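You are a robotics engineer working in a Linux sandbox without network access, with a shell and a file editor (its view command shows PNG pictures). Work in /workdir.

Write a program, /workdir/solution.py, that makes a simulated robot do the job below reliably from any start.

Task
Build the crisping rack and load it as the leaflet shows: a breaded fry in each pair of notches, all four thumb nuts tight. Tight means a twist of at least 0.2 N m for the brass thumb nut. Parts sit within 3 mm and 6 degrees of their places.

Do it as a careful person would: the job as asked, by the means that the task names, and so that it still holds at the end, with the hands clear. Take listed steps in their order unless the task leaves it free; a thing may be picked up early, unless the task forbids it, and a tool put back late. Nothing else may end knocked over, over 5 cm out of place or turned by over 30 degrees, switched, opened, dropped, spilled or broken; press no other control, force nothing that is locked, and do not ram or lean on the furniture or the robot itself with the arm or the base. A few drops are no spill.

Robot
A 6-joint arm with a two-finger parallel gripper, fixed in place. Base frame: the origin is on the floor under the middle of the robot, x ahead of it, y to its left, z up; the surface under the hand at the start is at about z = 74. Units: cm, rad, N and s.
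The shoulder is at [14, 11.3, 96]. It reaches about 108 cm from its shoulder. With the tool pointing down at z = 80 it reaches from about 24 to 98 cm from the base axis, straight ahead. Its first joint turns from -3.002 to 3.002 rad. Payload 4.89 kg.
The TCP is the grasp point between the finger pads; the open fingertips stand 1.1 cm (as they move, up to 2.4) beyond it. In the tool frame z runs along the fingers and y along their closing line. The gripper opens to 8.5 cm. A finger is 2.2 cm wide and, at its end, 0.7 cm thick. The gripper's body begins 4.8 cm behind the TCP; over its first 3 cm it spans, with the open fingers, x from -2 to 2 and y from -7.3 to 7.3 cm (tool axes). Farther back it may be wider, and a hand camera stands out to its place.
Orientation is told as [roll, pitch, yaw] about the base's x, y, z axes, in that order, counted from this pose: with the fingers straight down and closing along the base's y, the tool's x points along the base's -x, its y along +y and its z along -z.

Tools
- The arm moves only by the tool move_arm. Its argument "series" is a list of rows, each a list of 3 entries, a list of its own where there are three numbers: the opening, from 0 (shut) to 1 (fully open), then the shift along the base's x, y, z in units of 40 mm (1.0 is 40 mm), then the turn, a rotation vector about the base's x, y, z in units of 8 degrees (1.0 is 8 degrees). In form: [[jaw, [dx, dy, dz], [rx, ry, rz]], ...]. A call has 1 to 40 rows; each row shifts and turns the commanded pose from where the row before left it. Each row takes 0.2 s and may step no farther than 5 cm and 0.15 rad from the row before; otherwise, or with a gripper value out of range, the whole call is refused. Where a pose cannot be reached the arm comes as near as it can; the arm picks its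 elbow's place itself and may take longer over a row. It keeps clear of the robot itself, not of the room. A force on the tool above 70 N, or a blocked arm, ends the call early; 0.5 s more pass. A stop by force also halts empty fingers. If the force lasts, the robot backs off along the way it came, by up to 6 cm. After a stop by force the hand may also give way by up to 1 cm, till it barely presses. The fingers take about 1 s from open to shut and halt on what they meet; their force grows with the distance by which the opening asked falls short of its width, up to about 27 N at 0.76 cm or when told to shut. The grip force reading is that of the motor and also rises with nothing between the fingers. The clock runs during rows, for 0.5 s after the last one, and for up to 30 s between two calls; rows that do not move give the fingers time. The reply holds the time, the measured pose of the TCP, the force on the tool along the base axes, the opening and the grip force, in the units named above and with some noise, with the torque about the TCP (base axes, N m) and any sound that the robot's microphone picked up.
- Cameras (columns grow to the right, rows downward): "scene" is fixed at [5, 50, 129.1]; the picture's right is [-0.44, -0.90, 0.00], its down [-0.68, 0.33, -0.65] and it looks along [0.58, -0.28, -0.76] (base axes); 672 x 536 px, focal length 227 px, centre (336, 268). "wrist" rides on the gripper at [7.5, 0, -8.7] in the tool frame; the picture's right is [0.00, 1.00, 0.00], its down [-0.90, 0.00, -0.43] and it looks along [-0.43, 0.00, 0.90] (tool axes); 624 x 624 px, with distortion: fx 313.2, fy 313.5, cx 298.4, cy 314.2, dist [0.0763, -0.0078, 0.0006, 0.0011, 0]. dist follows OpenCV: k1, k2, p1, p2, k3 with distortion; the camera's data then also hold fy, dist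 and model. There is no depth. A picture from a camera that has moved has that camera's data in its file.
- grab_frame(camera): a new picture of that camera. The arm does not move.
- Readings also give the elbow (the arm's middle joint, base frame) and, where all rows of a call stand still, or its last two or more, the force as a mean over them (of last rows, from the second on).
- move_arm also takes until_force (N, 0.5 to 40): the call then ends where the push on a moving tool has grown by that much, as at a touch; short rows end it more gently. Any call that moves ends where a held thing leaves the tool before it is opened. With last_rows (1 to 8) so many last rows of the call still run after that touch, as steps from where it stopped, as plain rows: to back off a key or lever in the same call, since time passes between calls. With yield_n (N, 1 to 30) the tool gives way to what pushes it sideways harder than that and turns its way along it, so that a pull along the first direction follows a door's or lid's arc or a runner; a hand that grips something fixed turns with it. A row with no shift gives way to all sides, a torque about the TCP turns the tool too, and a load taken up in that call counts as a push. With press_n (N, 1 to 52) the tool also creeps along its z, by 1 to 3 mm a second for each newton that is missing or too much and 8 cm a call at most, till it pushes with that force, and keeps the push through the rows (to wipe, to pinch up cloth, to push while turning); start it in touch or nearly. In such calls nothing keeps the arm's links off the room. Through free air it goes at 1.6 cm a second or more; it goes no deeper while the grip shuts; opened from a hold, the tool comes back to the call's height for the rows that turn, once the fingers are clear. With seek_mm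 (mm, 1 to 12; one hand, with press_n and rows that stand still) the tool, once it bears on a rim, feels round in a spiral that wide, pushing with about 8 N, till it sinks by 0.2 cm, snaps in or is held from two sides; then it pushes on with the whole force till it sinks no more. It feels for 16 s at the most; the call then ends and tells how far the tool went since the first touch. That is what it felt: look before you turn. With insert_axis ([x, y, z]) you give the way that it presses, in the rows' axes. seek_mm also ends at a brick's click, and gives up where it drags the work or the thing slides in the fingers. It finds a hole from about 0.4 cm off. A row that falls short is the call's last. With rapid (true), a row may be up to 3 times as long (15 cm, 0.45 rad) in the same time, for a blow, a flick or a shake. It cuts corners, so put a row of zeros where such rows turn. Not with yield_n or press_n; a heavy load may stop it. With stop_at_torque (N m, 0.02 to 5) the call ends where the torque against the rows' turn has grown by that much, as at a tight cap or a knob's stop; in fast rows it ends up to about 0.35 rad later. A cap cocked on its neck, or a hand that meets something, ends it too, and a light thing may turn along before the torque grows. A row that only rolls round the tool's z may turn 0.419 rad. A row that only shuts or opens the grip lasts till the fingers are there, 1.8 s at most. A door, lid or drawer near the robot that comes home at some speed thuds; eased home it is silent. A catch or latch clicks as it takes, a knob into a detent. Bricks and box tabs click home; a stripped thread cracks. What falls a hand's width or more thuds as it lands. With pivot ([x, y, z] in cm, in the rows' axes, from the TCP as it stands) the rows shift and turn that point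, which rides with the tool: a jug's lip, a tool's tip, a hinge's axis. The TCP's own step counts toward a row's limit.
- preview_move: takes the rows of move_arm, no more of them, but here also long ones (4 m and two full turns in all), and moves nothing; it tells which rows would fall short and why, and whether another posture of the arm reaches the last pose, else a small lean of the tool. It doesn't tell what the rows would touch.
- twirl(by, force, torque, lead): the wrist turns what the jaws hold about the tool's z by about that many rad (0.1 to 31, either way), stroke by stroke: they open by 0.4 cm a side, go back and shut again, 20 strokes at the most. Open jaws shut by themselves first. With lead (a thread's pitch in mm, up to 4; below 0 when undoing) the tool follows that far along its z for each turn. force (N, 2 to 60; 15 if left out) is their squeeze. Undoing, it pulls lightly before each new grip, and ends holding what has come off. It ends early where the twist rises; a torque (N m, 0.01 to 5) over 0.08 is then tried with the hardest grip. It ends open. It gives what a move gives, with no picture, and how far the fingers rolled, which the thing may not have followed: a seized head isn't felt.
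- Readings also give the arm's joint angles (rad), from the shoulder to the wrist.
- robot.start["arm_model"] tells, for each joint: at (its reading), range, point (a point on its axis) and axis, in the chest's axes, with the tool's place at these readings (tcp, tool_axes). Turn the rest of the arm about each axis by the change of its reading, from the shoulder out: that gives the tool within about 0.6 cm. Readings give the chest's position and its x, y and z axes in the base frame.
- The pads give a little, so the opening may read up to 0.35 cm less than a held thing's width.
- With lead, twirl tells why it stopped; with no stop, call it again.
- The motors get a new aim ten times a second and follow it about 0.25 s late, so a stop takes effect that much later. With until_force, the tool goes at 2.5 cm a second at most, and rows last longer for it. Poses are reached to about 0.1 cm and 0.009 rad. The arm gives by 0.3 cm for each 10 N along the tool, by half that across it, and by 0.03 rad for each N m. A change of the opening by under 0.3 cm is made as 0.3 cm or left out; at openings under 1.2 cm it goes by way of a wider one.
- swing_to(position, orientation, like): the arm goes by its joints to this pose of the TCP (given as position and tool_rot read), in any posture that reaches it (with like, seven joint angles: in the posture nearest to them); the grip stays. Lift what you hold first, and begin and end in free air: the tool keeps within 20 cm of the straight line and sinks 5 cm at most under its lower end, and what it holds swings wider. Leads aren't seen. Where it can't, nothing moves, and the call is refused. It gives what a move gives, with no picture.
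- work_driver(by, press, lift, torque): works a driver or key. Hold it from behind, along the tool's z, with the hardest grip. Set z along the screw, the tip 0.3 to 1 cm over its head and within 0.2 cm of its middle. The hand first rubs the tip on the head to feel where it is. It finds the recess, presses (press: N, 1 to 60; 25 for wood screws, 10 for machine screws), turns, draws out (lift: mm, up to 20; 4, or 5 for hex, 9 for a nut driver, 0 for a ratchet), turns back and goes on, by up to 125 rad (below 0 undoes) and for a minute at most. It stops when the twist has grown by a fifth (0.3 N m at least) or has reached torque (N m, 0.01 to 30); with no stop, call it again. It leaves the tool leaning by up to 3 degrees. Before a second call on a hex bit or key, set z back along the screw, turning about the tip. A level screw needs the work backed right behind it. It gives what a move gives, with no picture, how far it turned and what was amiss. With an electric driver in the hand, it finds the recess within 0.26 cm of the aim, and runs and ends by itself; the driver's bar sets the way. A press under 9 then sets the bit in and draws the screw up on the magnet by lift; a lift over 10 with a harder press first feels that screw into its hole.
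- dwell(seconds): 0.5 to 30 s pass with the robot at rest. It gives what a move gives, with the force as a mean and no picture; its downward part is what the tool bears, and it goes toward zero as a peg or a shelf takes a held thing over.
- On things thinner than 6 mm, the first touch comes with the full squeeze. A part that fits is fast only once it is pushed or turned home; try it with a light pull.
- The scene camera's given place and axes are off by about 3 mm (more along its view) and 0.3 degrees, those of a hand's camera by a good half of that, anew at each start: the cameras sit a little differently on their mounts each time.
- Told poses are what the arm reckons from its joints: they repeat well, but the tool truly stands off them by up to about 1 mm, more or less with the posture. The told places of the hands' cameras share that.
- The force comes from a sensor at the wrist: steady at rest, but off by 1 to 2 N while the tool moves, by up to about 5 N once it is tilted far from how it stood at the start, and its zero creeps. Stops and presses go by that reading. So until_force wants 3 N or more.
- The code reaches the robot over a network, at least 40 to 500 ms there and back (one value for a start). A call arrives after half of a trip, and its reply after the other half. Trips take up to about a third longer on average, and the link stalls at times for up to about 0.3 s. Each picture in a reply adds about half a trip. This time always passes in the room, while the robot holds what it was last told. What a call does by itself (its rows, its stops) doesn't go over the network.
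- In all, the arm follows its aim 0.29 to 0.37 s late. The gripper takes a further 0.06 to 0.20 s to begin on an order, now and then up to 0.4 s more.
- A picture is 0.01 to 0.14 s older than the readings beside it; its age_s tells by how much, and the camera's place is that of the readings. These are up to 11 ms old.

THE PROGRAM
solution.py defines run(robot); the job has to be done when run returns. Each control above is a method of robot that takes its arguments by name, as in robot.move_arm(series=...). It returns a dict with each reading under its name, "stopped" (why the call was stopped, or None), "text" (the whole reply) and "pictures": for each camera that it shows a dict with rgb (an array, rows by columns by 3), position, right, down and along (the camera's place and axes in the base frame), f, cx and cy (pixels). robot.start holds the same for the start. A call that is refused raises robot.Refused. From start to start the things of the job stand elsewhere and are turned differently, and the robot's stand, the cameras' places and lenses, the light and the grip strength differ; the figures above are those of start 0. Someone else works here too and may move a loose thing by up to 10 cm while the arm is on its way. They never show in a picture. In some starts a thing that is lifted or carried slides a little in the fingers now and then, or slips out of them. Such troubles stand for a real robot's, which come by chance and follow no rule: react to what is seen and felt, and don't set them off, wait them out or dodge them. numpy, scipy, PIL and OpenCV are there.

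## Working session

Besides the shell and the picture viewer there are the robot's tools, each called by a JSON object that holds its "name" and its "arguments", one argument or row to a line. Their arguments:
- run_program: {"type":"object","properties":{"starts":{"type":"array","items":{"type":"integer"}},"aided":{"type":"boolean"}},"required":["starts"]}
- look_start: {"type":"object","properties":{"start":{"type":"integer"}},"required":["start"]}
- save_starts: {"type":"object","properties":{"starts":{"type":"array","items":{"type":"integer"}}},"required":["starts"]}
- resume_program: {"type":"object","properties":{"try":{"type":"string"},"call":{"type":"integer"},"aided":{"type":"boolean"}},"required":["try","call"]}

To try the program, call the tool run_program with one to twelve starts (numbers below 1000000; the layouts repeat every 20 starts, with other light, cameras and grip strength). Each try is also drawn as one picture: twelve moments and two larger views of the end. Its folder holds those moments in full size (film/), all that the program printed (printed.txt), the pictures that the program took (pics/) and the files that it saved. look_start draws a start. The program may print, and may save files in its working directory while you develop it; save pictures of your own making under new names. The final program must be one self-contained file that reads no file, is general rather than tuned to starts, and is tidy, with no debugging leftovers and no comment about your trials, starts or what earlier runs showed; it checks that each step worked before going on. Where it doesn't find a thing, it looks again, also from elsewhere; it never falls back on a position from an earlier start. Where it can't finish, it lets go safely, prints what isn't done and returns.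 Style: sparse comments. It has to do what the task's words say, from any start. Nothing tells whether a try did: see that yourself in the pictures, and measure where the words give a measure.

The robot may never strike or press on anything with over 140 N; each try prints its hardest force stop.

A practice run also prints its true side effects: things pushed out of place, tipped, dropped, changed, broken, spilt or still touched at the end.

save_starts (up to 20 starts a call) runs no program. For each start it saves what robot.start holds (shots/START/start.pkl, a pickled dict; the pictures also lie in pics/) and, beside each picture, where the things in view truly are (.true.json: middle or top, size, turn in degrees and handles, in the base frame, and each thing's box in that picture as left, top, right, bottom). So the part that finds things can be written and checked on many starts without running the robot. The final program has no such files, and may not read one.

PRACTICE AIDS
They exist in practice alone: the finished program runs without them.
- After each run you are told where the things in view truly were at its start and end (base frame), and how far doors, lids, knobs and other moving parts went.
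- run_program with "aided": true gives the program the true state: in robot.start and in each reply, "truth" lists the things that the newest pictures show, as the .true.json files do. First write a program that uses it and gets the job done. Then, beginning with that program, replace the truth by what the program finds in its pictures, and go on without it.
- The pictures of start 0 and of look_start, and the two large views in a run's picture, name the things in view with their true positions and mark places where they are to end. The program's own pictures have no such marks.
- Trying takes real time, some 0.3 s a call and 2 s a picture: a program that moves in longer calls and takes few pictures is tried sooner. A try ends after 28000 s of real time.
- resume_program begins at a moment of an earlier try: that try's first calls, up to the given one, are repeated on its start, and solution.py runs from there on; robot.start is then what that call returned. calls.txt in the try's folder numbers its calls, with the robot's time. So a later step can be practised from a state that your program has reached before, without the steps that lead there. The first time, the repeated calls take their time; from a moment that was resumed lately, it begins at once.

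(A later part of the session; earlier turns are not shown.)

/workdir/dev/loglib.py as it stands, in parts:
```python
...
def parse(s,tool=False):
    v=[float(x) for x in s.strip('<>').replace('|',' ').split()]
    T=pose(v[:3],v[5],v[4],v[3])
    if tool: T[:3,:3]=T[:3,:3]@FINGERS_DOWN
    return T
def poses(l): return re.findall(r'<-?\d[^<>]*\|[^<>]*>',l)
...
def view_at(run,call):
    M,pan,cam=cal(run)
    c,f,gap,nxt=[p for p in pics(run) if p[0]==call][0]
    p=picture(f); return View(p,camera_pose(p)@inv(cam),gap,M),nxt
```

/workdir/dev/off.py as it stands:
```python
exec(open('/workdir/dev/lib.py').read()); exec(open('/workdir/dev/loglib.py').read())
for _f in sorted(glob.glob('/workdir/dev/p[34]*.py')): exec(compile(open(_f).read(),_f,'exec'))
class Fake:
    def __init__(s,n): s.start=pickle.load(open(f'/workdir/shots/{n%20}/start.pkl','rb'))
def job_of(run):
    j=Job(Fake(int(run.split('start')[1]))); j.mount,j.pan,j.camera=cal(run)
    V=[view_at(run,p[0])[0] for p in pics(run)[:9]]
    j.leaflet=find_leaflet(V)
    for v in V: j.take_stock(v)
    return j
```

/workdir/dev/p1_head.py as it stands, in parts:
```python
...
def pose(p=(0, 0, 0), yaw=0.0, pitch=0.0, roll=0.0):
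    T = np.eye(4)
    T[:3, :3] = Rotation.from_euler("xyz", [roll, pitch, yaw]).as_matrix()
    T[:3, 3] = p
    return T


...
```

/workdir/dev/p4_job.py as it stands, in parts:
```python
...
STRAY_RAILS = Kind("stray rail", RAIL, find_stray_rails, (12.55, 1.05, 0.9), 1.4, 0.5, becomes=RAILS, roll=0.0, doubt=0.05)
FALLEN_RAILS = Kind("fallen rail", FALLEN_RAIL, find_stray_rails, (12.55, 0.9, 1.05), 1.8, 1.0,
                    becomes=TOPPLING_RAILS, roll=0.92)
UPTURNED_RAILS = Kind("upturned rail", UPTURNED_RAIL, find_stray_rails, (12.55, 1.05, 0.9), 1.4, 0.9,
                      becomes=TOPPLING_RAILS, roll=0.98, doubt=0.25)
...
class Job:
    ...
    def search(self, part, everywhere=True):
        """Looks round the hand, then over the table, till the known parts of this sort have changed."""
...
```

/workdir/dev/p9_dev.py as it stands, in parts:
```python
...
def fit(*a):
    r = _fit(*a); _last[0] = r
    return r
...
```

```bash
cd /workdir; cat dev/p2c_find.py | sed -n 1,221p
```

```text
def blobs(mask, points, least, most):
    """The places that each connected patch of a plan covers, for areas in this range (cm2)."""
    cell = apart(points[0, 0], points[0, 1])
    count, labels, stats, _ = cv2.connectedComponentsWithStats(mask.astype(np.uint8))
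    for k in range(1, count):
        x, y, w, h, area = stats[k]
        if least <= area * cell ** 2 <= most:
            yield points[y:y + h, x:x + w][labels[y:y + h, x:x + w] == k]


def oblong(points):
    """Middle, direction of the long side, length and width."""
    middle, (a, b), angle = cv2.minAreaRect(points[:, :2].astype(np.float32))
    return np.array(middle), np.radians(angle + 90 * (b > a)), max(a, b), min(a, b)


def ground(view, z, cell):
    """A plan of what lies below the hand camera; for the scene camera, of all that the arm reaches."""
    if view.tool is None:
        return view.plan((20, 0), z, 190, cell)
    return view.plan(view.hit([view.centre - (0, 30)], z)[0], z, min(3.0 * (view.eye[2] - z), 110.0), cell)


def find_pan(view):
    """Looks for a blue oblong of the pan's size with no blue just round it."""
    cell = 0.5
    points, rgb, shown = ground(view, TABLE + 1.6, cell)
    blue = (shown * np.where(tint(rgb, BLUE) > 0.08, 1, -1)).astype(np.float32)
    grid = np.stack(np.meshgrid(*[np.arange(-37, 38) * cell] * 2, [0.0]), -1)[:, :, 0]
    guesses = []
    for yaw in np.arange(0, np.pi, 0.08):
        outside = (np.abs(apply(pose(yaw=-yaw), grid)[..., :2]) - (14.5, 8.5)).max(-1)
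        band = np.where(np.abs(outside) < 1.2, -np.sign(outside), 0)
        score = cv2.filter2D(blue, -1, (band - band.mean()).astype(np.float32), borderType=cv2.BORDER_CONSTANT)
        best = np.unravel_index(score.argmax(), score.shape)
        guesses.append((score[best], at_height(pose(points[best], yaw), TABLE)))
    guesses.sort(key=lambda g: -g[0])
    fits = [fit([view], PAN, T, [1, 1, 0, 0, 0, 0.1], 1.2) for _, T in guesses[:6]]
    T, support, seen = max(fits, key=lambda f: f[1] * f[2])
    return T if support > 0.55 and support * seen > 0.42 else None


def holes(view, z):
    """Dark spots with a lighter ring round them."""
    points, rgb, shown = ground(view, z, 0.1)
    light = cv2.GaussianBlur((rgb @ LIGHT).astype(np.float32), (0, 0), 1.0) + 10
    hoop = np.zeros((15, 15), np.uint8)
    cv2.circle(hoop, (7, 7), 7, 1)
    depth = cv2.erode(light, hoop) / light * cv2.erode(shown.astype(np.uint8), hoop)
    peaks = (depth > 1.2) & (depth == cv2.dilate(depth, np.ones((11, 11))))
    return points[peaks][np.argsort(-depth[peaks])[:40]]


def colour_at(view, T, points, cue):
    rgb = view.sample(view.project(apply(T, points)))
    return float(np.median(tint(rgb, cue))), float(np.median(rgb @ LIGHT))


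def find_rails(view, kind):
    for a, b in itertools.combinations(holes(view, kind.level + 0.8), 2):
        if abs(apart(a, b) - 23) < 0.7:
            d = b - a
            guess = at_height(pose((a + b) / 2, np.arctan2(d[1], d[0])), kind.level)
            T, support, seen = fit([view], kind.outlines, guess, FLAT, 0.25)
            if support > 0.72 and seen > 0.6:
                yield T, support


def edge_field(view, z, cell):
    """A plan of the edges as complex numbers, their angles doubled so that it doesn't matter which side is lighter."""
    points, rgb, shown = ground(view, z, cell / 3)
    light = np.log(rgb @ LIGHT + 15).astype(np.float32)
    slope = cv2.Sobel(light, -1, 1, 0) + 1j * cv2.Sobel(light, -1, 0, 1)
    field = slope ** 2 / (np.abs(slope) ** 2 + 0.06) * cv2.erode(shown.astype(np.uint8), np.ones((5, 5)))
    return points[1::3, 1::3], ndimage.uniform_filter(field, 3)[1::3, 1::3]


def find_stray_rails(view, kind):
    """Matches the rail's edges at all turns and at several heights, as it may lie on other things."""
    cell, yaws = 0.3, np.arange(0, 2 * np.pi, 0.05)
    at, along = (np.concatenate(x) @ [1, 1j, 0] for x in zip(*(o.trace(1000 * UP, np.eye(4)) for o in kind.outlines)))
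    peaks = []
    for z in kind.level + np.array([0, 1.3, 2.8, 4.5]):
        points, field = edge_field(view, z + 0.8, cell)
        n = fft.next_fast_len(len(field) + 20)
        spectrum, scores = fft.fft2(field.astype(np.complex64), (n, n)), []
        for turn in np.exp(1j * yaws):
            pattern, cells = np.zeros((n, n), np.complex64), np.round(at * turn / cell)
            np.add.at(pattern, (cells.imag.astype(int), cells.real.astype(int)), -(along * turn) ** 2 / len(at))
            scores.append(fft.ifft2(spectrum * fft.fft2(pattern).conj()).real[:len(field), :len(field)])
        best, which = np.max(scores, 0), np.argmax(scores, 0)
        peaks += [(best[i, j], at_height(pose(points[i, j], yaws[which[i, j]]), z))
                  for i, j in np.argwhere((best > 0.2) & (best == ndimage.maximum_filter(best, 9)))]
    for _, guess in sorted(peaks, key=lambda peak: -peak[0])[:20]:
        T, support, seen = fit([view], kind.outlines, guess, SLOPING, 0.6)
        if support > 0.78 and seen > 0.7 and T[2, 3] - 11.5 * abs(T[2, 0]) > kind.level - 0.8:
            yield T, support


def find_nuts(view, kind):
    for p in holes(view, kind.level + 0.78):
        T, support, seen = fit([view], kind.outlines, at_height(pose(p), kind.level), FLAT * [1, 1, 0, 0, 0, 0], 0.25)
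        yellow, light = colour_at(view, T, ring(1.15, 0.5), YELLOW)
        if support > 0.8 and seen > 0.7 and (yellow > 0.08 or light > 200):
            yield T, support


def find_tipped_nuts(view, kind):
    points, rgb, shown = ground(view, kind.level, 0.15)
    brass = cv2.morphologyEx((shown & (tint(rgb, YELLOW) > 0.15)).astype(np.uint8), cv2.MORPH_CLOSE, np.ones((7, 7)))
    for patch in blobs(brass, points, 2.0, 11):
        middle = np.r_[oblong(patch)[0], kind.level]
        T, support, seen = max((fit([view], kind.outlines, pose(middle, yaw), FLAT * [1, 1, 0, 0, 0, 3], 0.5)
                                for yaw in np.arange(12) * np.pi / 6), key=lambda f: f[1])
        if support > 0.55 and seen > 0.7:
            yield T, support


def red_patches(view, z):
    points, rgb, shown = ground(view, z, 0.15)
    return blobs(shown & (tint(rgb, RED) > 0.12) & (tint(rgb, RED) > 1.3 * tint(rgb, YELLOW)), points, 1.0, 18)


def find_spacers(view, kind):
    for patch in red_patches(view, kind.level):
        guess = pose([*oblong(patch)[0], kind.level])
        T, support, seen = fit([view], kind.outlines, guess, FLAT * [1, 1, 0, 0, 0, 0], 0.5)
        if support > 0.68 and seen > 0.7:
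            yield T, support


def find_fallen_spacers(view, kind):
    for patch in red_patches(view, kind.level):
        middle, yaw, _, _ = oblong(patch)
        T, support, seen = max((fit([view], kind.outlines, pose([*middle, kind.level], yaw + turn), FLAT, 0.5)
                                for turn in (-0.4, 0, 0.4)), key=lambda f: f[1])
        if support > 0.7 and seen > 0.8:
            yield T, support


def find_fries(view, kind):
    points, rgb, shown = ground(view, kind.level, 0.15)
    mask = cv2.morphologyEx((shown & (tint(rgb, YELLOW) > 0.06)).astype(np.uint8), cv2.MORPH_OPEN, np.ones((5, 5)))
    for patch in blobs(mask, points, 10, 55):
        middle, yaw, length, breadth = oblong(patch)
        if 9 < length < 14.5 and breadth < 4.5:
            T, support, seen = fit([view], kind.outlines, pose([*middle, kind.level], yaw), FLAT, 0.5)
            if support > 0.62 and seen > 0.8:
                yield T, support


def triangulate(views):
    """Places of the features that two of these views share."""
    sift, seen = cv2.SIFT_create(1500, contrastThreshold=0.025), []
    for view in views:
        spots, marks = sift.detectAndCompute((view.rgb @ LIGHT).clip(0, 255).astype(np.uint8), view.free)
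        if len(spots) > 2:
            seen.append((view.eye, view.rays([s.pt for s in spots]), marks))
    places = [np.zeros((0, 3))]
    for (a, rays_a, marks_a), (b, rays_b, marks_b) in itertools.combinations(seen, 2):
        matches = cv2.BFMatcher().knnMatch(marks_a, marks_b, 2)
        pairs = [(m.queryIdx, m.trainIdx) for m, other in matches if m.distance < 0.8 * other.distance]
        i, j = np.array(pairs, int).reshape(-1, 2).T
        u, w = rays_a[i], rays_b[j]
        n = np.cross(u, w)
        sine = np.linalg.norm(n, axis=1) + 1e-6
        s = (np.cross(b - a, w) * n).sum(1) / sine ** 2
        places.append((a + u * s[:, None])[(sine > 0.14) & (s > 8) & (np.abs(n @ (b - a)) < 0.003 * s * sine)])
    return np.concatenate(places)


class Leaflet:
    """The board that leans on the table, as a wedge. Its frame has x along its foot and y behind it."""
    WIDTH, HEIGHT = 42.0, 30.5

    def __init__(self, points, views):
        middle = points.mean(0)
        normal = np.linalg.svd(points - middle, full_matrices=False)[2][2]
        normal *= np.sign(normal[2])
        self.front = unit(normal * [1, 1, 0])
        self.lean = np.arcsin(normal[2])
        foot = middle + (self.front * np.tan(self.lean) - UP) * (middle[2] - TABLE)
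        self.frame = pose(foot, np.arctan2(self.front[0], -self.front[1]))
        top, depth = self.HEIGHT * np.cos(self.lean), self.HEIGHT * np.sin(self.lean)
        self.ends = self.find_ends(apply(inv(self.frame), points)[:, 0], np.array([0, depth, top]), views)
        face = [(x, s * depth, s * top) for x in np.linspace(*self.ends, 40) for s in np.linspace(0, 1, 24)]
        sides = [(x, y, s * top) for x in self.ends for s in np.linspace(0, 1, 18) for y in np.arange(s * depth, depth + 8, 1.5)]
        self.points = apply(self.frame, face + sides)

    def find_ends(self, along, side, views):
        """Where the white face gives way to what is behind it; failing that, as far out as it could."""
        least, most = np.sort(np.percentile(along, [97, 3]) - (self.WIDTH, 0))
        starts = np.arange(least - 2, most + 2, 0.2)
        edge = np.linspace(0.03, 0.97, 30)[:, None] * side + starts[:, None, None] * [1, 0, 0]
        score = np.zeros(len(starts))
        for view, (x, out) in itertools.product(views, ((0, -0.35), (self.WIDTH, 0.35))):
            a, b = (view.project(apply(self.frame, edge + (x + d, 0, 0))) for d in (-out, out))
            inner, outer = view.sample(a) @ LIGHT, view.sample(b) @ LIGHT
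            score += (((inner - outer) / (inner + outer + 30)).clip(-0.1, 0.2) * view.shows(a) * view.shows(b)).sum(1)
        if score.max() > 4:
            least = most = starts[score.argmax()]
        return least - 0.2, most + self.WIDTH + 0.2

    def hides(self, eye, p):
        a, b = apply(inv(self.frame @ pose(roll=-self.lean)), [eye, p])
        return a[1] < 0 < b[1] and self.ends[0] < np.interp(0, (a[1], b[1]), (a[0], b[0])) < self.ends[1]


def find_leaflet(views):
    points = triangulate(views)
    points = points[points[:, 2] > TABLE + 2]
    if len(points) < 40:
        return None
    trios = points[np.random.default_rng(0).integers(len(points), size=(400, 3))]
    normals = unit(np.cross(trios[:, 1] - trios[:, 0], trios[:, 2] - trios[:, 0]))
    on = np.abs(((points - trios[:, :1]) * normals[:, None]).sum(-1)) < 0.3
    on &= (np.abs(np.abs(normals[:, 2:]) - 0.5) < 0.25)
    best = on[on.sum(1).argmax()]
    return Leaflet(points[best], views) if best.sum() >= 30 else None
```

```bash
cd /workdir; cat > /tmp/s.py <<'E'
import re,glob,numpy as np
rows=[]
for f in sorted(glob.glob('/workdir/runs/*/log.txt')):
    pick=None;pan=None;t0=None;n=0
    for l in open(f):
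        l=l.strip()
        m=re.match(r'> pick (\D+)<([-\d.]+) ([-\d.]+)',l)
        if m: pick=(m[1],float(m[2]),float(m[3]))
        m=re.search(r'pan <([-\d.]+) ([-\d.]+)',l)
        if m and l.startswith('mount'): pan=(float(m[1]),float(m[2]))
        m=re.match(r'#\d+ move_arm.* t ([\d.]+) \[([-\d.]+), ([-\d.]+), ([-\d.]+)\]',l)
        if m: t=float(m[1]); p=[float(m[i]) for i in (2,3,4)]
        if l.startswith('< pick -> True'): t0=t
        if 'left the tool' in l and pick and pan and m:
            print(f.split('/')[3],pick[0],'dt %.1f'%(t-t0),'from pick %.1f'%np.hypot(p[0]-pick[1],p[1]-pick[2]),'to pan %.1f'%np.hypot(p[0]-pan[0],p[1]-pan[1]),'z %.1f'%p[2])
E
python3 /tmp/s.py; ls runs | wc -l
```

```text
009_start4 rail dt 2.7 from pick 0.1 to pan 34.7 z 85.6
009_start4 thumb nut dt 2.6 from pick 0.1 to pan 23.5 z 83.7
009_start4 thumb nut dt 2.1 from pick 0.1 to pan 12.0 z 89.4
012_start19 fry dt 33.6 from pick 0.1 to pan 29.4 z 77.1
012_start19 fry dt 21.6 from pick 0.1 to pan 38.1 z 77.2
012_start7 thumb nut dt 4.5 from pick 15.2 to pan 9.3 z 89.3
018_start101 thumb nut dt 2.2 from pick 0.1 to pan 13.7 z 89.5
018_start102 rail dt 2.1 from pick 0.0 to pan 31.4 z 86.8
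018_start102 thumb nut dt 2.0 from pick 0.0 to pan 23.8 z 84.7
018_start102 fry dt 31.2 from pick 0.0 to pan 37.4 z 77.2
018_start102 fry dt 27.2 from pick 0.1 to pan 34.1 z 77.2
018_start103 fry dt 21.4 from pick 0.0 to pan 34.8 z 77.3
018_start106 fry dt 21.5 from pick 0.0 to pan 35.3 z 77.2
018_start108 fry dt 22.9 from pick 0.3 to pan 27.9 z 77.3
018_start109 thumb nut dt 1.6 from pick 0.0 to pan 14.1 z 84.2
018_start109 thumb nut dt 2.6 from pick 0.0 to pan 23.2 z 89.3
019_start0 leaning nut dt 2.0 from pick 1.1 to pan 20.0 z 88.7
020_start101 fake dt 2.6 from pick 0.2 to pan 12.6 z 89.4
022_start10 spacer dt 5.1 from pick 16.2 to pan 11.8 z 90.3
022_start10 rail dt 2.0 from pick 0.1 to pan 35.6 z 85.5
022_start10 fry dt 196.4 from pick 0.1 to pan 37.4 z 77.2
022_start10 fry dt 229.6 from pick 0.0 to pan 39.6 z 77.1
022_start11 fry dt 26.6 from pick 0.2 to pan 22.4 z 77.1
022_start12 fry dt 25.9 from pick 0.0 to pan 36.3 z 77.2
022_start12 fry dt 26.3 from pick 0.0 to pan 41.5 z 77.2
022_start12 fry dt 27.1 from pick 0.0 to pan 42.6 z 77.2
022_start14 rail dt 5.2 from pick 31.5 to pan 3.5 z 89.3
022_start14 spacer dt 1.7 from pick 0.1 to pan 11.9 z 89.9
022_start8 fry dt 24.2 from pick 0.1 to pan 29.3 z 77.1
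022_start8 fry dt 26.0 from pick 0.0 to pan 33.3 z 77.2
022_start8 fry dt 188.5 from pick 0.2 to pan 27.8 z 77.3
022_start8 fry dt 22.6 from pick 0.4 to pan 42.3 z 77.3
022_start8 fry dt 20.1 from pick 0.6 to pan 32.9 z 77.5
022_start9 fry dt 0.7 from pick 0.0 to pan 35.9 z 77.7
022_start9 fry dt 13.8 from pick 0.1 to pan 33.7 z 77.1
022_start9 fry dt 25.7 from pick 0.2 to pan 40.9 z 77.2
025_start203 rail dt 1.6 from pick 0.0 to pan 42.4 z 85.4
025_start204 thumb nut dt 1.5 from pick 0.0 to pan 15.2 z 84.7
026_start2 rail dt 2.1 from pick 0.1 to pan 32.3 z 89.0
027_start10 upturned rail dt 2.5 from pick 0.1 to pan 32.1 z 87.6
027_start10 fallen rail dt 2.5 from pick 0.0 to pan 28.2 z 87.0
027_start10 fallen rail dt 2.5 from pick 0.1 to pan 34.0 z 84.7
027_start2 fallen rail dt 3.0 from pick 0.1 to pan 31.4 z 90.4
027_start2 fallen rail dt 7.8 from pick 4.2 to pan 33.2 z 81.9
027_start2 rail dt 2.0 from pick 0.1 to pan 33.0 z 88.2
027_start4 fallen rail dt 2.8 from pick 0.1 to pan 33.2 z 87.6
027_start4 fallen rail dt 2.5 from pick 0.2 to pan 33.2 z 84.6
028_start0 rail dt 1.5 from pick 0.1 to pan 34.3 z 83.7
108
```

```bash
cd /workdir; cat dev/exp5.py; cat dev/rec.sh; cat dev/quick.py; cat dev/digest.py; cat dev/loglib.py
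```

```text
def _upset(job, thing, becomes, tips, toe=0.2):
    k = thing.kind
    thing.kind = Kind("fake", k.outlines, k.finder, k.half, k.width, toe, becomes=becomes, tips=tips)
    job.close_in = lambda t, s: job.grasp_for(t, s)
    ok = job.pick(thing, None)
    del job.close_in
    if ok: job.put_down()
    job.kind = job.held = None; job.last_try = job.arm.aim[:3, 3]
    job.search(k.part, everywhere=False)
def _build(job):
    job.survey()
    job.spots += [(t.kind, t.T) for t in job.loose]
    def near(kind):
        c = sorted([t for t in job.loose if t.kind is kind], key=lambda t: abs(job.arm.polar(t.place)[0] - 50))
        for t in c:
            job.last_try = t.place
            if job.close_in(t, STEPS[4][2][0] if kind.part is NUTS else STEPS[2][2][0]) and t.kind is kind: return t
    R = [(t, QUARTER) for t in ALL_ROUND]
    _log('UPSET edge'); _upset(job, near(NUTS), NUTS_ON_EDGE, R)
    for _ in range(3):
        t = near(NUTS_ON_EDGE)
        if t: _log('UPSET upturned'); _upset(job, t, UPTURNED_NUTS, [(0, -QUARTER), (np.pi, QUARTER)])
    _log('UPSET leaning'); _upset(job, near(NUTS), LEANING_NUTS, [(t, 0.73) for t in ALL_ROUND])
    for _ in range(8):
        bad = [t for t in job.loose if t.kind.becomes]
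        _log('BAD', *map(_fmt, bad))
        if not bad: break
        part = bad[0].kind.part
        if job.pick(bad[0], STEPS[4 if part is NUTS else 2][2][0]): job.put_down()
        job.kind = job.held = None; job.last_try = job.arm.aim[:3, 3]
        job.search(part, everywhere=False)
Job.build = _build
for r in "$@"; do echo == $r; awk '/^UPSET edge/{f=1} f' runs/$r/log.txt | grep -E "UPSET|BAD|^ stock|< pick.*False|= lower.*3.50|left the|reach|examine|Error" | sed -E 's/; the commanded.*//; s/the force on the tool changed.*/force/; s/ t [0-9.]+ / /; s/0.000 0.000 //g; s/ffffffffrrrr//' | cut -c1-130; done
def _quick(self, slot):
    return True
Job.tighten = _quick
_seated = Job.seated
def _s2(self, view, kind, slot):
    return _seated(self, view, kind, shifted(slot, 0.6 * UP) if kind is NUTS else slot)
Job.seated = _s2
import sys,re,glob,numpy as np
for d in sorted(sum([glob.glob(f'/workdir/runs/{a}*') for a in sys.argv[1:]],[])):
    L=open(d+'/log.txt').read().split('\n'); print('==',d.split('/')[-1], re.sub(r'(\.\d)\d+',r'\1',L[-2][:150]))
    kind='';call='';S={};G=[];tw=[];cur=[]
    def say(x): print('  ',call,kind,x[:150])
    for i,l in enumerate(L):
        s=l.strip()
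        m=re.match(r'#(\d+)',s)
        if m: call=m[0]
        m=re.match(r'> fill (\w+)',s)
        if m: kind=m[1]
        if s.startswith('mount'): print('  ',s[:60], re.sub(r'.*leaflet','leaflet',s), '| found', ''.join(sorted(x.strip()[0] for x in L[i+1:i+25] if re.match(r' +(rail|fry|spacer|thumb nut)<',x))))
        if 'left the tool' in s: say('DROP '+s[s.index('['):][:22]+re.search(r'in row \d+',s)[0] if 'in row' in s else 'DROP '+s)
        elif 'out of reach' in s or 'blocked' in s or 'sound' in s or 'heard' in s or 'above 70' in s: say(s[s.index('['):s.index(']')+1]+s[s.index(' gap'):][14:])
        if re.match(r'< (pick|place|thread_on|lay|check|tighten|search) -> False|< line_up -> None|> (put_down|search)|= close_in.*None',s): say(s[:90])
        if s.startswith('> spot_pan') and kind: say(s)
        if s.startswith('Traceback') or 'Error' in s or s.startswith('KEYS'): say(s)
        m=re.match(r'= see_held view -> (\w+) sup ([\d.]+) .* held <(\S+) (\S+) (\S+)\|(\S+) (\S+)',s)
        if m:
            S.setdefault('held '+kind,[]).append(float(m[2])); z0=dict(rail=1.82,fry=1.87,spacer=1.82,thumb=1.99)[kind]
            if m[1]=='False' or abs(float(m[3]))>0.2 or abs(float(m[5])-z0)>0.22 or abs(float(m[7]))>0.04: say('held x %s dz %.2f pitch %s sup %s'%(m[3],float(m[5])-z0,m[7],m[2]))
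        m=re.match(r'= seated view (\w+).* -> \((\w+) (.*)\) sup ([\d.]+)',s)
        if m:
            S.setdefault('seat '+m[1],[]).append(float(m[4]))
            if m[2]!='True': say('seated False '+m[1]+' '+m[3]+' '+m[4])
        if s.startswith('= follow_pan view -> False'): say(s[:60])
        m=re.search(r'gap (1\.[5-9]\d*) ([\d.]+)',s)
        if m and kind=='fry' and 'move_arm 3 ' in s: G.append(float(m[2]))
        m=re.search(r'fingers rolled: (\S+)',s)
        if m: cur.append(float(m[1]))
        if s.startswith('< tighten') and cur: tw.append('%.0f/%d'%(sum(cur),len(cur))); cur=[]
    print('  ',' '.join('%s %.2f'%(k,min(v)) for k,v in S.items()),'| fry grip',(min(G),max(G)) if G else '',tw)
import re
def pics(run):
    """[(call, file, gap, following log lines)] for the wrist pictures of a run."""
    L=open(f'/workdir/runs/{run}/log.txt').read().split('\n'); F=files(run)[1:]; out=[]; gap=8.5
    for i,l in enumerate(L):
        m=re.search(r' gap ([\d.]+)',l)
        if m and '#' in l: gap=float(m[1])
        m=re.match(r' *#(\d+) picture wrist',l)
        if m:
            nxt=[]
            for x in L[i+1:]:
                if x.strip().startswith('#'): break
                nxt.append(x.strip())
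            out.append((int(m[1]),F[len(out)] if len(out)<len(F) else None,gap,nxt))
    return out
def parse(s,tool=False):
    v=[float(x) for x in s.strip('<>').replace('|',' ').split()]
    T=pose(v[:3],v[5],v[4],v[3])
    if tool: T[:3,:3]=T[:3,:3]@FINGERS_DOWN
    return T
def poses(l): return re.findall(r'<-?\d[^<>]*\|[^<>]*>',l)
def cal(run): return pickle.load(open(f'/workdir/runs/{run}/cal.pkl','rb'))
def view_at(run,call):
    M,pan,cam=cal(run)
    c,f,gap,nxt=[p for p in pics(run) if p[0]==call][0]
    p=picture(f); return View(p,camera_pose(p)@inv(cam),gap,M),nxt
```

```bash
cd /workdir; cat dev/p2a_view.py | sed -n 23,228p
```

```text
LIGHT = np.array([1.0, 1.0, 1.0]) / 3
BLUE = np.array([-1.0, 0.0, 1.0])
RED = np.array([1.0, -1.0, 0.0])
YELLOW = np.array([0.0, 1.0, -1.0])


def camera_pose(picture):
    T = pose(picture["position"])
    axes = np.array([picture["right"], picture["down"], picture["along"]], float).T
    T[:3, :3] = Rotation.from_matrix(axes).as_matrix()
    return T


class View:
    """A white-balanced picture with its camera. Pixels that the hand covers are not free."""

    def __init__(self, picture, tool=None, gap=FULL_GAP, mount=np.eye(4)):
        self.told = camera_pose(picture)
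        self.tool = tool
        self.focal = np.array([picture["f"], picture.get("fy", picture["f"])], float)
        self.centre = np.array([picture["cx"], picture["cy"]], float)
        self.dist = np.array(picture.get("dist", np.zeros(5)), float)
        self.remount(mount)
        rgb = np.asarray(picture["rgb"], np.float32)
        self.size = np.array(rgb.shape[1::-1])
        self.free = np.ones(rgb.shape[:2], np.uint8)
        if tool is not None:
            self.free = self.past([apply(tool, box(*ranges)) for ranges in hand_boxes(gap)]).free
        pixels = rgb[::4, ::4].reshape(-1, 3)
        level = pixels.mean(1)
        grey = pixels[(np.ptp(pixels, axis=1) < 0.3 * level) & (level > 55) & (level < 235)]
        if len(grey) > 500:
            rgb = rgb / np.median(grey / grey.mean(1, keepdims=True), axis=0)
        self.rgb = cv2.GaussianBlur(rgb, (0, 0), 0.7)

    def past(self, solids):
        """This view, less the pixels that these convex solids cover."""
        view, free = copy.copy(self), np.ones_like(self.free)
        for corners in solids:
            cv2.fillConvexPoly(free, cv2.convexHull(self.project(corners).clip(-2000, 2000).astype(np.int32)), 0)
        view.free = self.free & cv2.erode(free, np.ones((3, 3), np.uint8))
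        return view

    def remount(self, mount):
        self.pose = self.told @ mount
        self.eye = self.pose[:3, 3]

    def project(self, points):
        q = (np.asarray(points, float) - self.eye) @ self.pose[:3, :3]
        depth = np.maximum(q[..., 2], 1e-3)
        x, y = (q[..., 0] / depth).clip(-2.5, 2.5), (q[..., 1] / depth).clip(-2.5, 2.5)
        k1, k2, p1, p2, k3 = self.dist
        r = x * x + y * y
        near = np.minimum(r, 3.0)
        gain = 1 + near * (k1 + near * (k2 + near * k3))
        bent = np.stack([x * gain + 2 * p1 * x * y + p2 * (r + 2 * x * x),
                         y * gain + 2 * p2 * x * y + p1 * (r + 2 * y * y)], -1)
        return bent * self.focal + self.centre

    def scale(self, point):
        """Pixels to the centimetre there."""
        return self.focal[0] / np.linalg.norm(np.asarray(point) - self.eye, axis=-1)

    def rays(self, pixels):
        flat = (np.asarray(pixels, float).reshape(-1, 1, 2) - self.centre) / self.focal
        straight = cv2.undistortPoints(flat, np.eye(3), self.dist).reshape(-1, 2)
        return unit(np.c_[straight, np.ones(len(straight))] @ self.pose[:3, :3].T)

    def hit(self, pixels, z):
        d = self.rays(pixels)
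        return self.eye + d * ((z - self.eye[2]) / np.minimum(d[:, 2], -1e-3))[:, None]

    def sample(self, pixels, image=None):
        flat = pixels.reshape(len(pixels), -1, 2).astype(np.float32)
        image = self.rgb if image is None else image
        got = cv2.remap(image, flat[..., 0], flat[..., 1], cv2.INTER_LINEAR, borderMode=cv2.BORDER_REPLICATE)
        return got.reshape(pixels.shape[:-1] + image.shape[2:])

    def shows(self, pixels):
        inside = ((pixels >= 2) & (pixels <= self.size - 3)).all(-1)
        return inside & (self.sample(pixels, self.free) > 0)

    def plan(self, centre, z, width, cell):
        """The plane at height z as seen from straight above, and where it is in view."""
        steps = np.arange(-width / 2, width / 2, cell)
        points = np.stack(np.broadcast_arrays(centre[0] + steps[None], centre[1] + steps[:, None], z), -1)
        pixels = self.project(points)
        return points, self.sample(pixels), self.shows(pixels)


def tint(rgb, cue):
    return rgb @ cue / (2 * rgb @ LIGHT + 30)


def fall(*cues):
    """An edge test: one of these cues is higher inside."""
    def test(inner, outer):
        return np.max([(inner - outer) @ c for c in cues], 0) / ((inner + outer) @ LIGHT + 30).mean(1, keepdims=True)
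    return test


def fade(cue):
    """An edge test that shade doesn't fool: the tint is stronger inside."""
    return lambda inner, outer: tint(inner, cue) - tint(outer, cue)


class Outline:
    """The border of a convex patch or solid, with the test and the least contrast that mark it in a picture."""

    def __init__(self, corners, test, contrast, samples, keep=None, rough=0.05):
        self.corners, self.test, self.contrast = corners, test, contrast
        self.samples, self.keep, self.rough = samples, keep, rough

    def trace(self, eye, T):
        """Points on the border as it is seen from there, with its direction at each, in the thing's frame."""
        rays = apply(T, self.corners) - eye
        flat = rays[:, :2] / np.maximum(-rays[:, 2:], 0.5)
        order = cv2.convexHull((1000 * flat).astype(np.float32), returnPoints=False)[:, 0]
        order = np.r_[order, order[0]]
        run = np.r_[0, np.cumsum(np.linalg.norm(np.diff(flat[order], axis=0), axis=1))]
        at = np.interp((np.arange(self.samples) + 0.5) / self.samples * run[-1], run, np.arange(len(run)))
        k = np.minimum(at.astype(int), len(order) - 2)
        sides = np.diff(self.corners[order], axis=0)[k]
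        points = self.corners[order[k]] + sides * (at - k)[:, None]
        wanted = self.keep(points, apply(inv(T), eye)) if self.keep else slice(None)
        return points[wanted], unit(sides)[wanted]


class Line(Outline):
    """A chain of edges of a metal part that are always in sight from above."""

    def __init__(self, corners, spacing):
        super().__init__(np.array(corners, float), fall(LIGHT, -LIGHT), 0.015, 0)
        pieces = [(a + s * (b - a), unit(b - a)) for a, b in zip(self.corners, self.corners[1:])
                  for n in [np.ceil(np.linalg.norm(b - a) / spacing)] for s in (np.arange(n) + 0.5) / n]
        self.pieces = np.array(pieces).transpose(1, 0, 2)

    def trace(self, eye, T):
        return self.pieces


class Edges:
    """Where a view has the outlines of a thing, searched across them from its supposed pose."""

    def __init__(self, view, outlines, T, reach):
        self.view = view
        steps = np.arange(-np.ceil(reach) - 2, np.ceil(reach) + 3)
        found = []
        for outline in outlines:
            points, along = outline.trace(view.eye, T)
            if not len(points):
                continue
            at = view.project(apply(T, points))
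            tangent = unit(view.project(apply(T, points + 0.02 * along)) - at)
            normal = np.stack([-tangent[:, 1], tangent[:, 0]], 1)
            lines = at[:, None] + steps[None, :, None] * normal[:, None]
            colours = view.sample(lines)
            slope = outline.test(colours[:, :-2], colours[:, 2:]) / outline.contrast
            inner = slope[:, 1:-1]
            peak = (inner >= slope[:, :-2]) & (inner >= slope[:, 2:])
            merit = peak * np.tanh(inner.clip(0) / 3) / (1 + (steps[2:-2] / (0.7 * reach)) ** 2)
            k, row = merit.argmax(1), np.arange(len(at))
            a, b, c = slope[row, k], slope[row, k + 1], slope[row, k + 2]
            offset = steps[k + 2] + (0.5 * (a - c) / np.minimum(a - 2 * b + c, -1e-6)).clip(-0.5, 0.5)
            clear = view.shows(lines)
            seen = clear[:, len(steps) // 2] & clear[row, k + 1] & clear[row, k + 3]
            weight = (merit[row, k] > 0) * (b - 0.4).clip(0, 1)
            rough = np.full(len(at), max(0.9, outline.rough * view.scale(T[:3, 3])))
            found.append(np.c_[points, normal, (at * normal).sum(1) + offset, weight, rough][seen])
        found = np.concatenate(found) if found else np.zeros((0, 8))
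        self.points, self.normals = found[:, :3], found[:, 3:5]
        self.lines, self.weights, self.rough = found[:, 5:].T

    def misses(self, T):
        return (self.view.project(apply(T, self.points)) * self.normals).sum(1) - self.lines

    def support(self, T):
        return float(self.weights @ (np.abs(self.misses(T)) < self.rough)), len(self.weights)


def settle(misses, edges, x, spread, slack):
    """Robust least squares from x, with a prior of that spread about zero."""
    weights, rough = np.concatenate([(e.weights, e.rough) for e in edges], axis=1)
    loose = np.flatnonzero(spread)
    x, prior = x.copy(), 1 / spread[loose] ** 2
    r = misses(x)
    J = np.stack([misses(x + 1e-4 * np.eye(len(x))[k]) - r for k in loose], 1) / 1e-4
    step = np.zeros(len(loose))
    for tolerance in (slack, slack, slack / 2, slack / 2, slack / 3):
        w = weights / (1 + ((r + J @ step) / np.maximum(tolerance, rough)) ** 2) ** 2
        step = -np.linalg.solve((J.T * w) @ J + np.diag(prior), (J.T * w) @ r + prior * x[loose])
    x[loose] += step
    return x


def fit(views, outlines, guess, spread, reach):
    """The pose that lays the outlines on the pictures' edges, the share of them found there and the share in view."""
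    x, spread = np.zeros(6), np.asarray(spread, float)
    for share in (1.0, 0.6, 0.3, 0.0):
        T = guess @ nudge(x)
        pixels = [max(2.0, max(share * reach, outlines[0].rough) * view.scale(T[:3, 3])) for view in views]
        edges = [Edges(view, outlines, T, n) for view, n in zip(views, pixels)]
        x = settle(lambda v: np.concatenate([e.misses(guess @ nudge(v)) for e in edges]), edges, x, spread, max(pixels))
    T = guess @ nudge(x)
    found, seen = np.sum([e.support(T) for e in edges], axis=0)
    return T, found / max(seen, 1), seen / len(views) / sum(len(o.trace(views[0].eye, T)[0]) for o in outlines)
```

```bash
cd /workdir; cat > /tmp/t.py <<'E'
exec(open('/workdir/dev/off.py').read())
cases=[('028_start15',704,(74.2,25.6,76.3),-37,139),('027_start2',658,(44.5,36.9,75.4),-135,55),('027_start5',627,(44.1,21.2,76.3),-25,131)]
for run,line,c,yaw,tilt in cases:
    L=open(f'runs/{run}/log.txt').read().split('\n')[:line]
    calls=[int(re.match(r' *#(\d+)',l)[1]) for l in L if 'picture wrist' in l][-2:]
    V=[view_at(run,k)[0] for k in calls]
    print(run,calls,c,yaw,tilt)
    T0=parse(poses(L[-1])[0])
    for kind in (STRAY_RAILS,FALLEN_RAILS,UPTURNED_RAILS):
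        for turn in (0,np.pi):
            best=max((fit(V,kind.outlines,T0@pose((0,y,0),turn,0,r),[0.6,0.6,0.6,0.3,0.06,0.05],0.6) for r in (-0.7,0,0.7) for y in (-0.5,0,0.5)),key=lambda f:f[1])
            T=best[0]; print('  ',kind.name,round(turn),T[:3,3].round(2),Rotation.from_matrix(T[:3,:3]).as_euler('xyz',degrees=True).round(),'%.2f %.2f'%best[1:])
E
python3 /tmp/t.py
```

```text
028_start15 [284, 286] (74.2, 25.6, 76.3) -37 139
   stray rail 0 [74.26 25.56 76.25] [ 38.   4. -37.] 0.64 0.97
   stray rail 3 [74.26 25.56 76.25] [-38.  -4. 143.] 0.64 0.98
   fallen rail 0 [73.84 25.05 75.41] [-30.   5. -37.] 0.53 1.00
   fallen rail 3 [74.19 25.36 76.43] [ 60.  -5. 143.] 0.57 1.00
   upturned rail 0 [74.26 25.56 76.25] [ 38.   4. -37.] 0.91 1.00
   upturned rail 3 [74.27 25.56 76.26] [-38.  -4. 143.] 0.92 1.01
027_start2 [275, 277] (44.5, 36.9, 75.4) -135 55
   stray rail 0 [44.42 36.87 75.5 ] [ -59.   -0. -135.] 0.65 0.99
   stray rail 3 [44.42 36.87 75.5 ] [59.  0. 45.] 0.66 0.99
   fallen rail 0 [44.46 36.86 75.44] [  31.   -1. -135.] 0.88 1.00
   fallen rail 3 [44.45 36.88 75.18] [20. -0. 46.] 0.56 1.00
   upturned rail 0 [44.43 36.89 75.52] [ -58.   -0. -135.] 0.57 1.00
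   upturned rail 3 [44.43 36.89 75.52] [58.  0. 45.] 0.58 1.01
027_start5 [239, 241] (44.1, 21.2, 76.3) -25 131
   stray rail 0 [44.13 21.19 76.39] [ 54.  -5. -25.] 0.56 0.98
   stray rail 3 [44.13 21.2  76.39] [-54.   5. 155.] 0.56 0.98
   fallen rail 0 [44.12 21.15 76.4 ] [-44.  -4. -24.] 0.74 1.00
   fallen rail 3 [44.13 21.17 76.06] [-26.   4. 155.] 0.51 1.00
   upturned rail 0 [44.13 21.2  76.38] [ 54.  -5. -25.] 0.72 1.00
   upturned rail 3 [44.12 21.2  76.38] [-54.   5. 155.] 0.71 1.00
```

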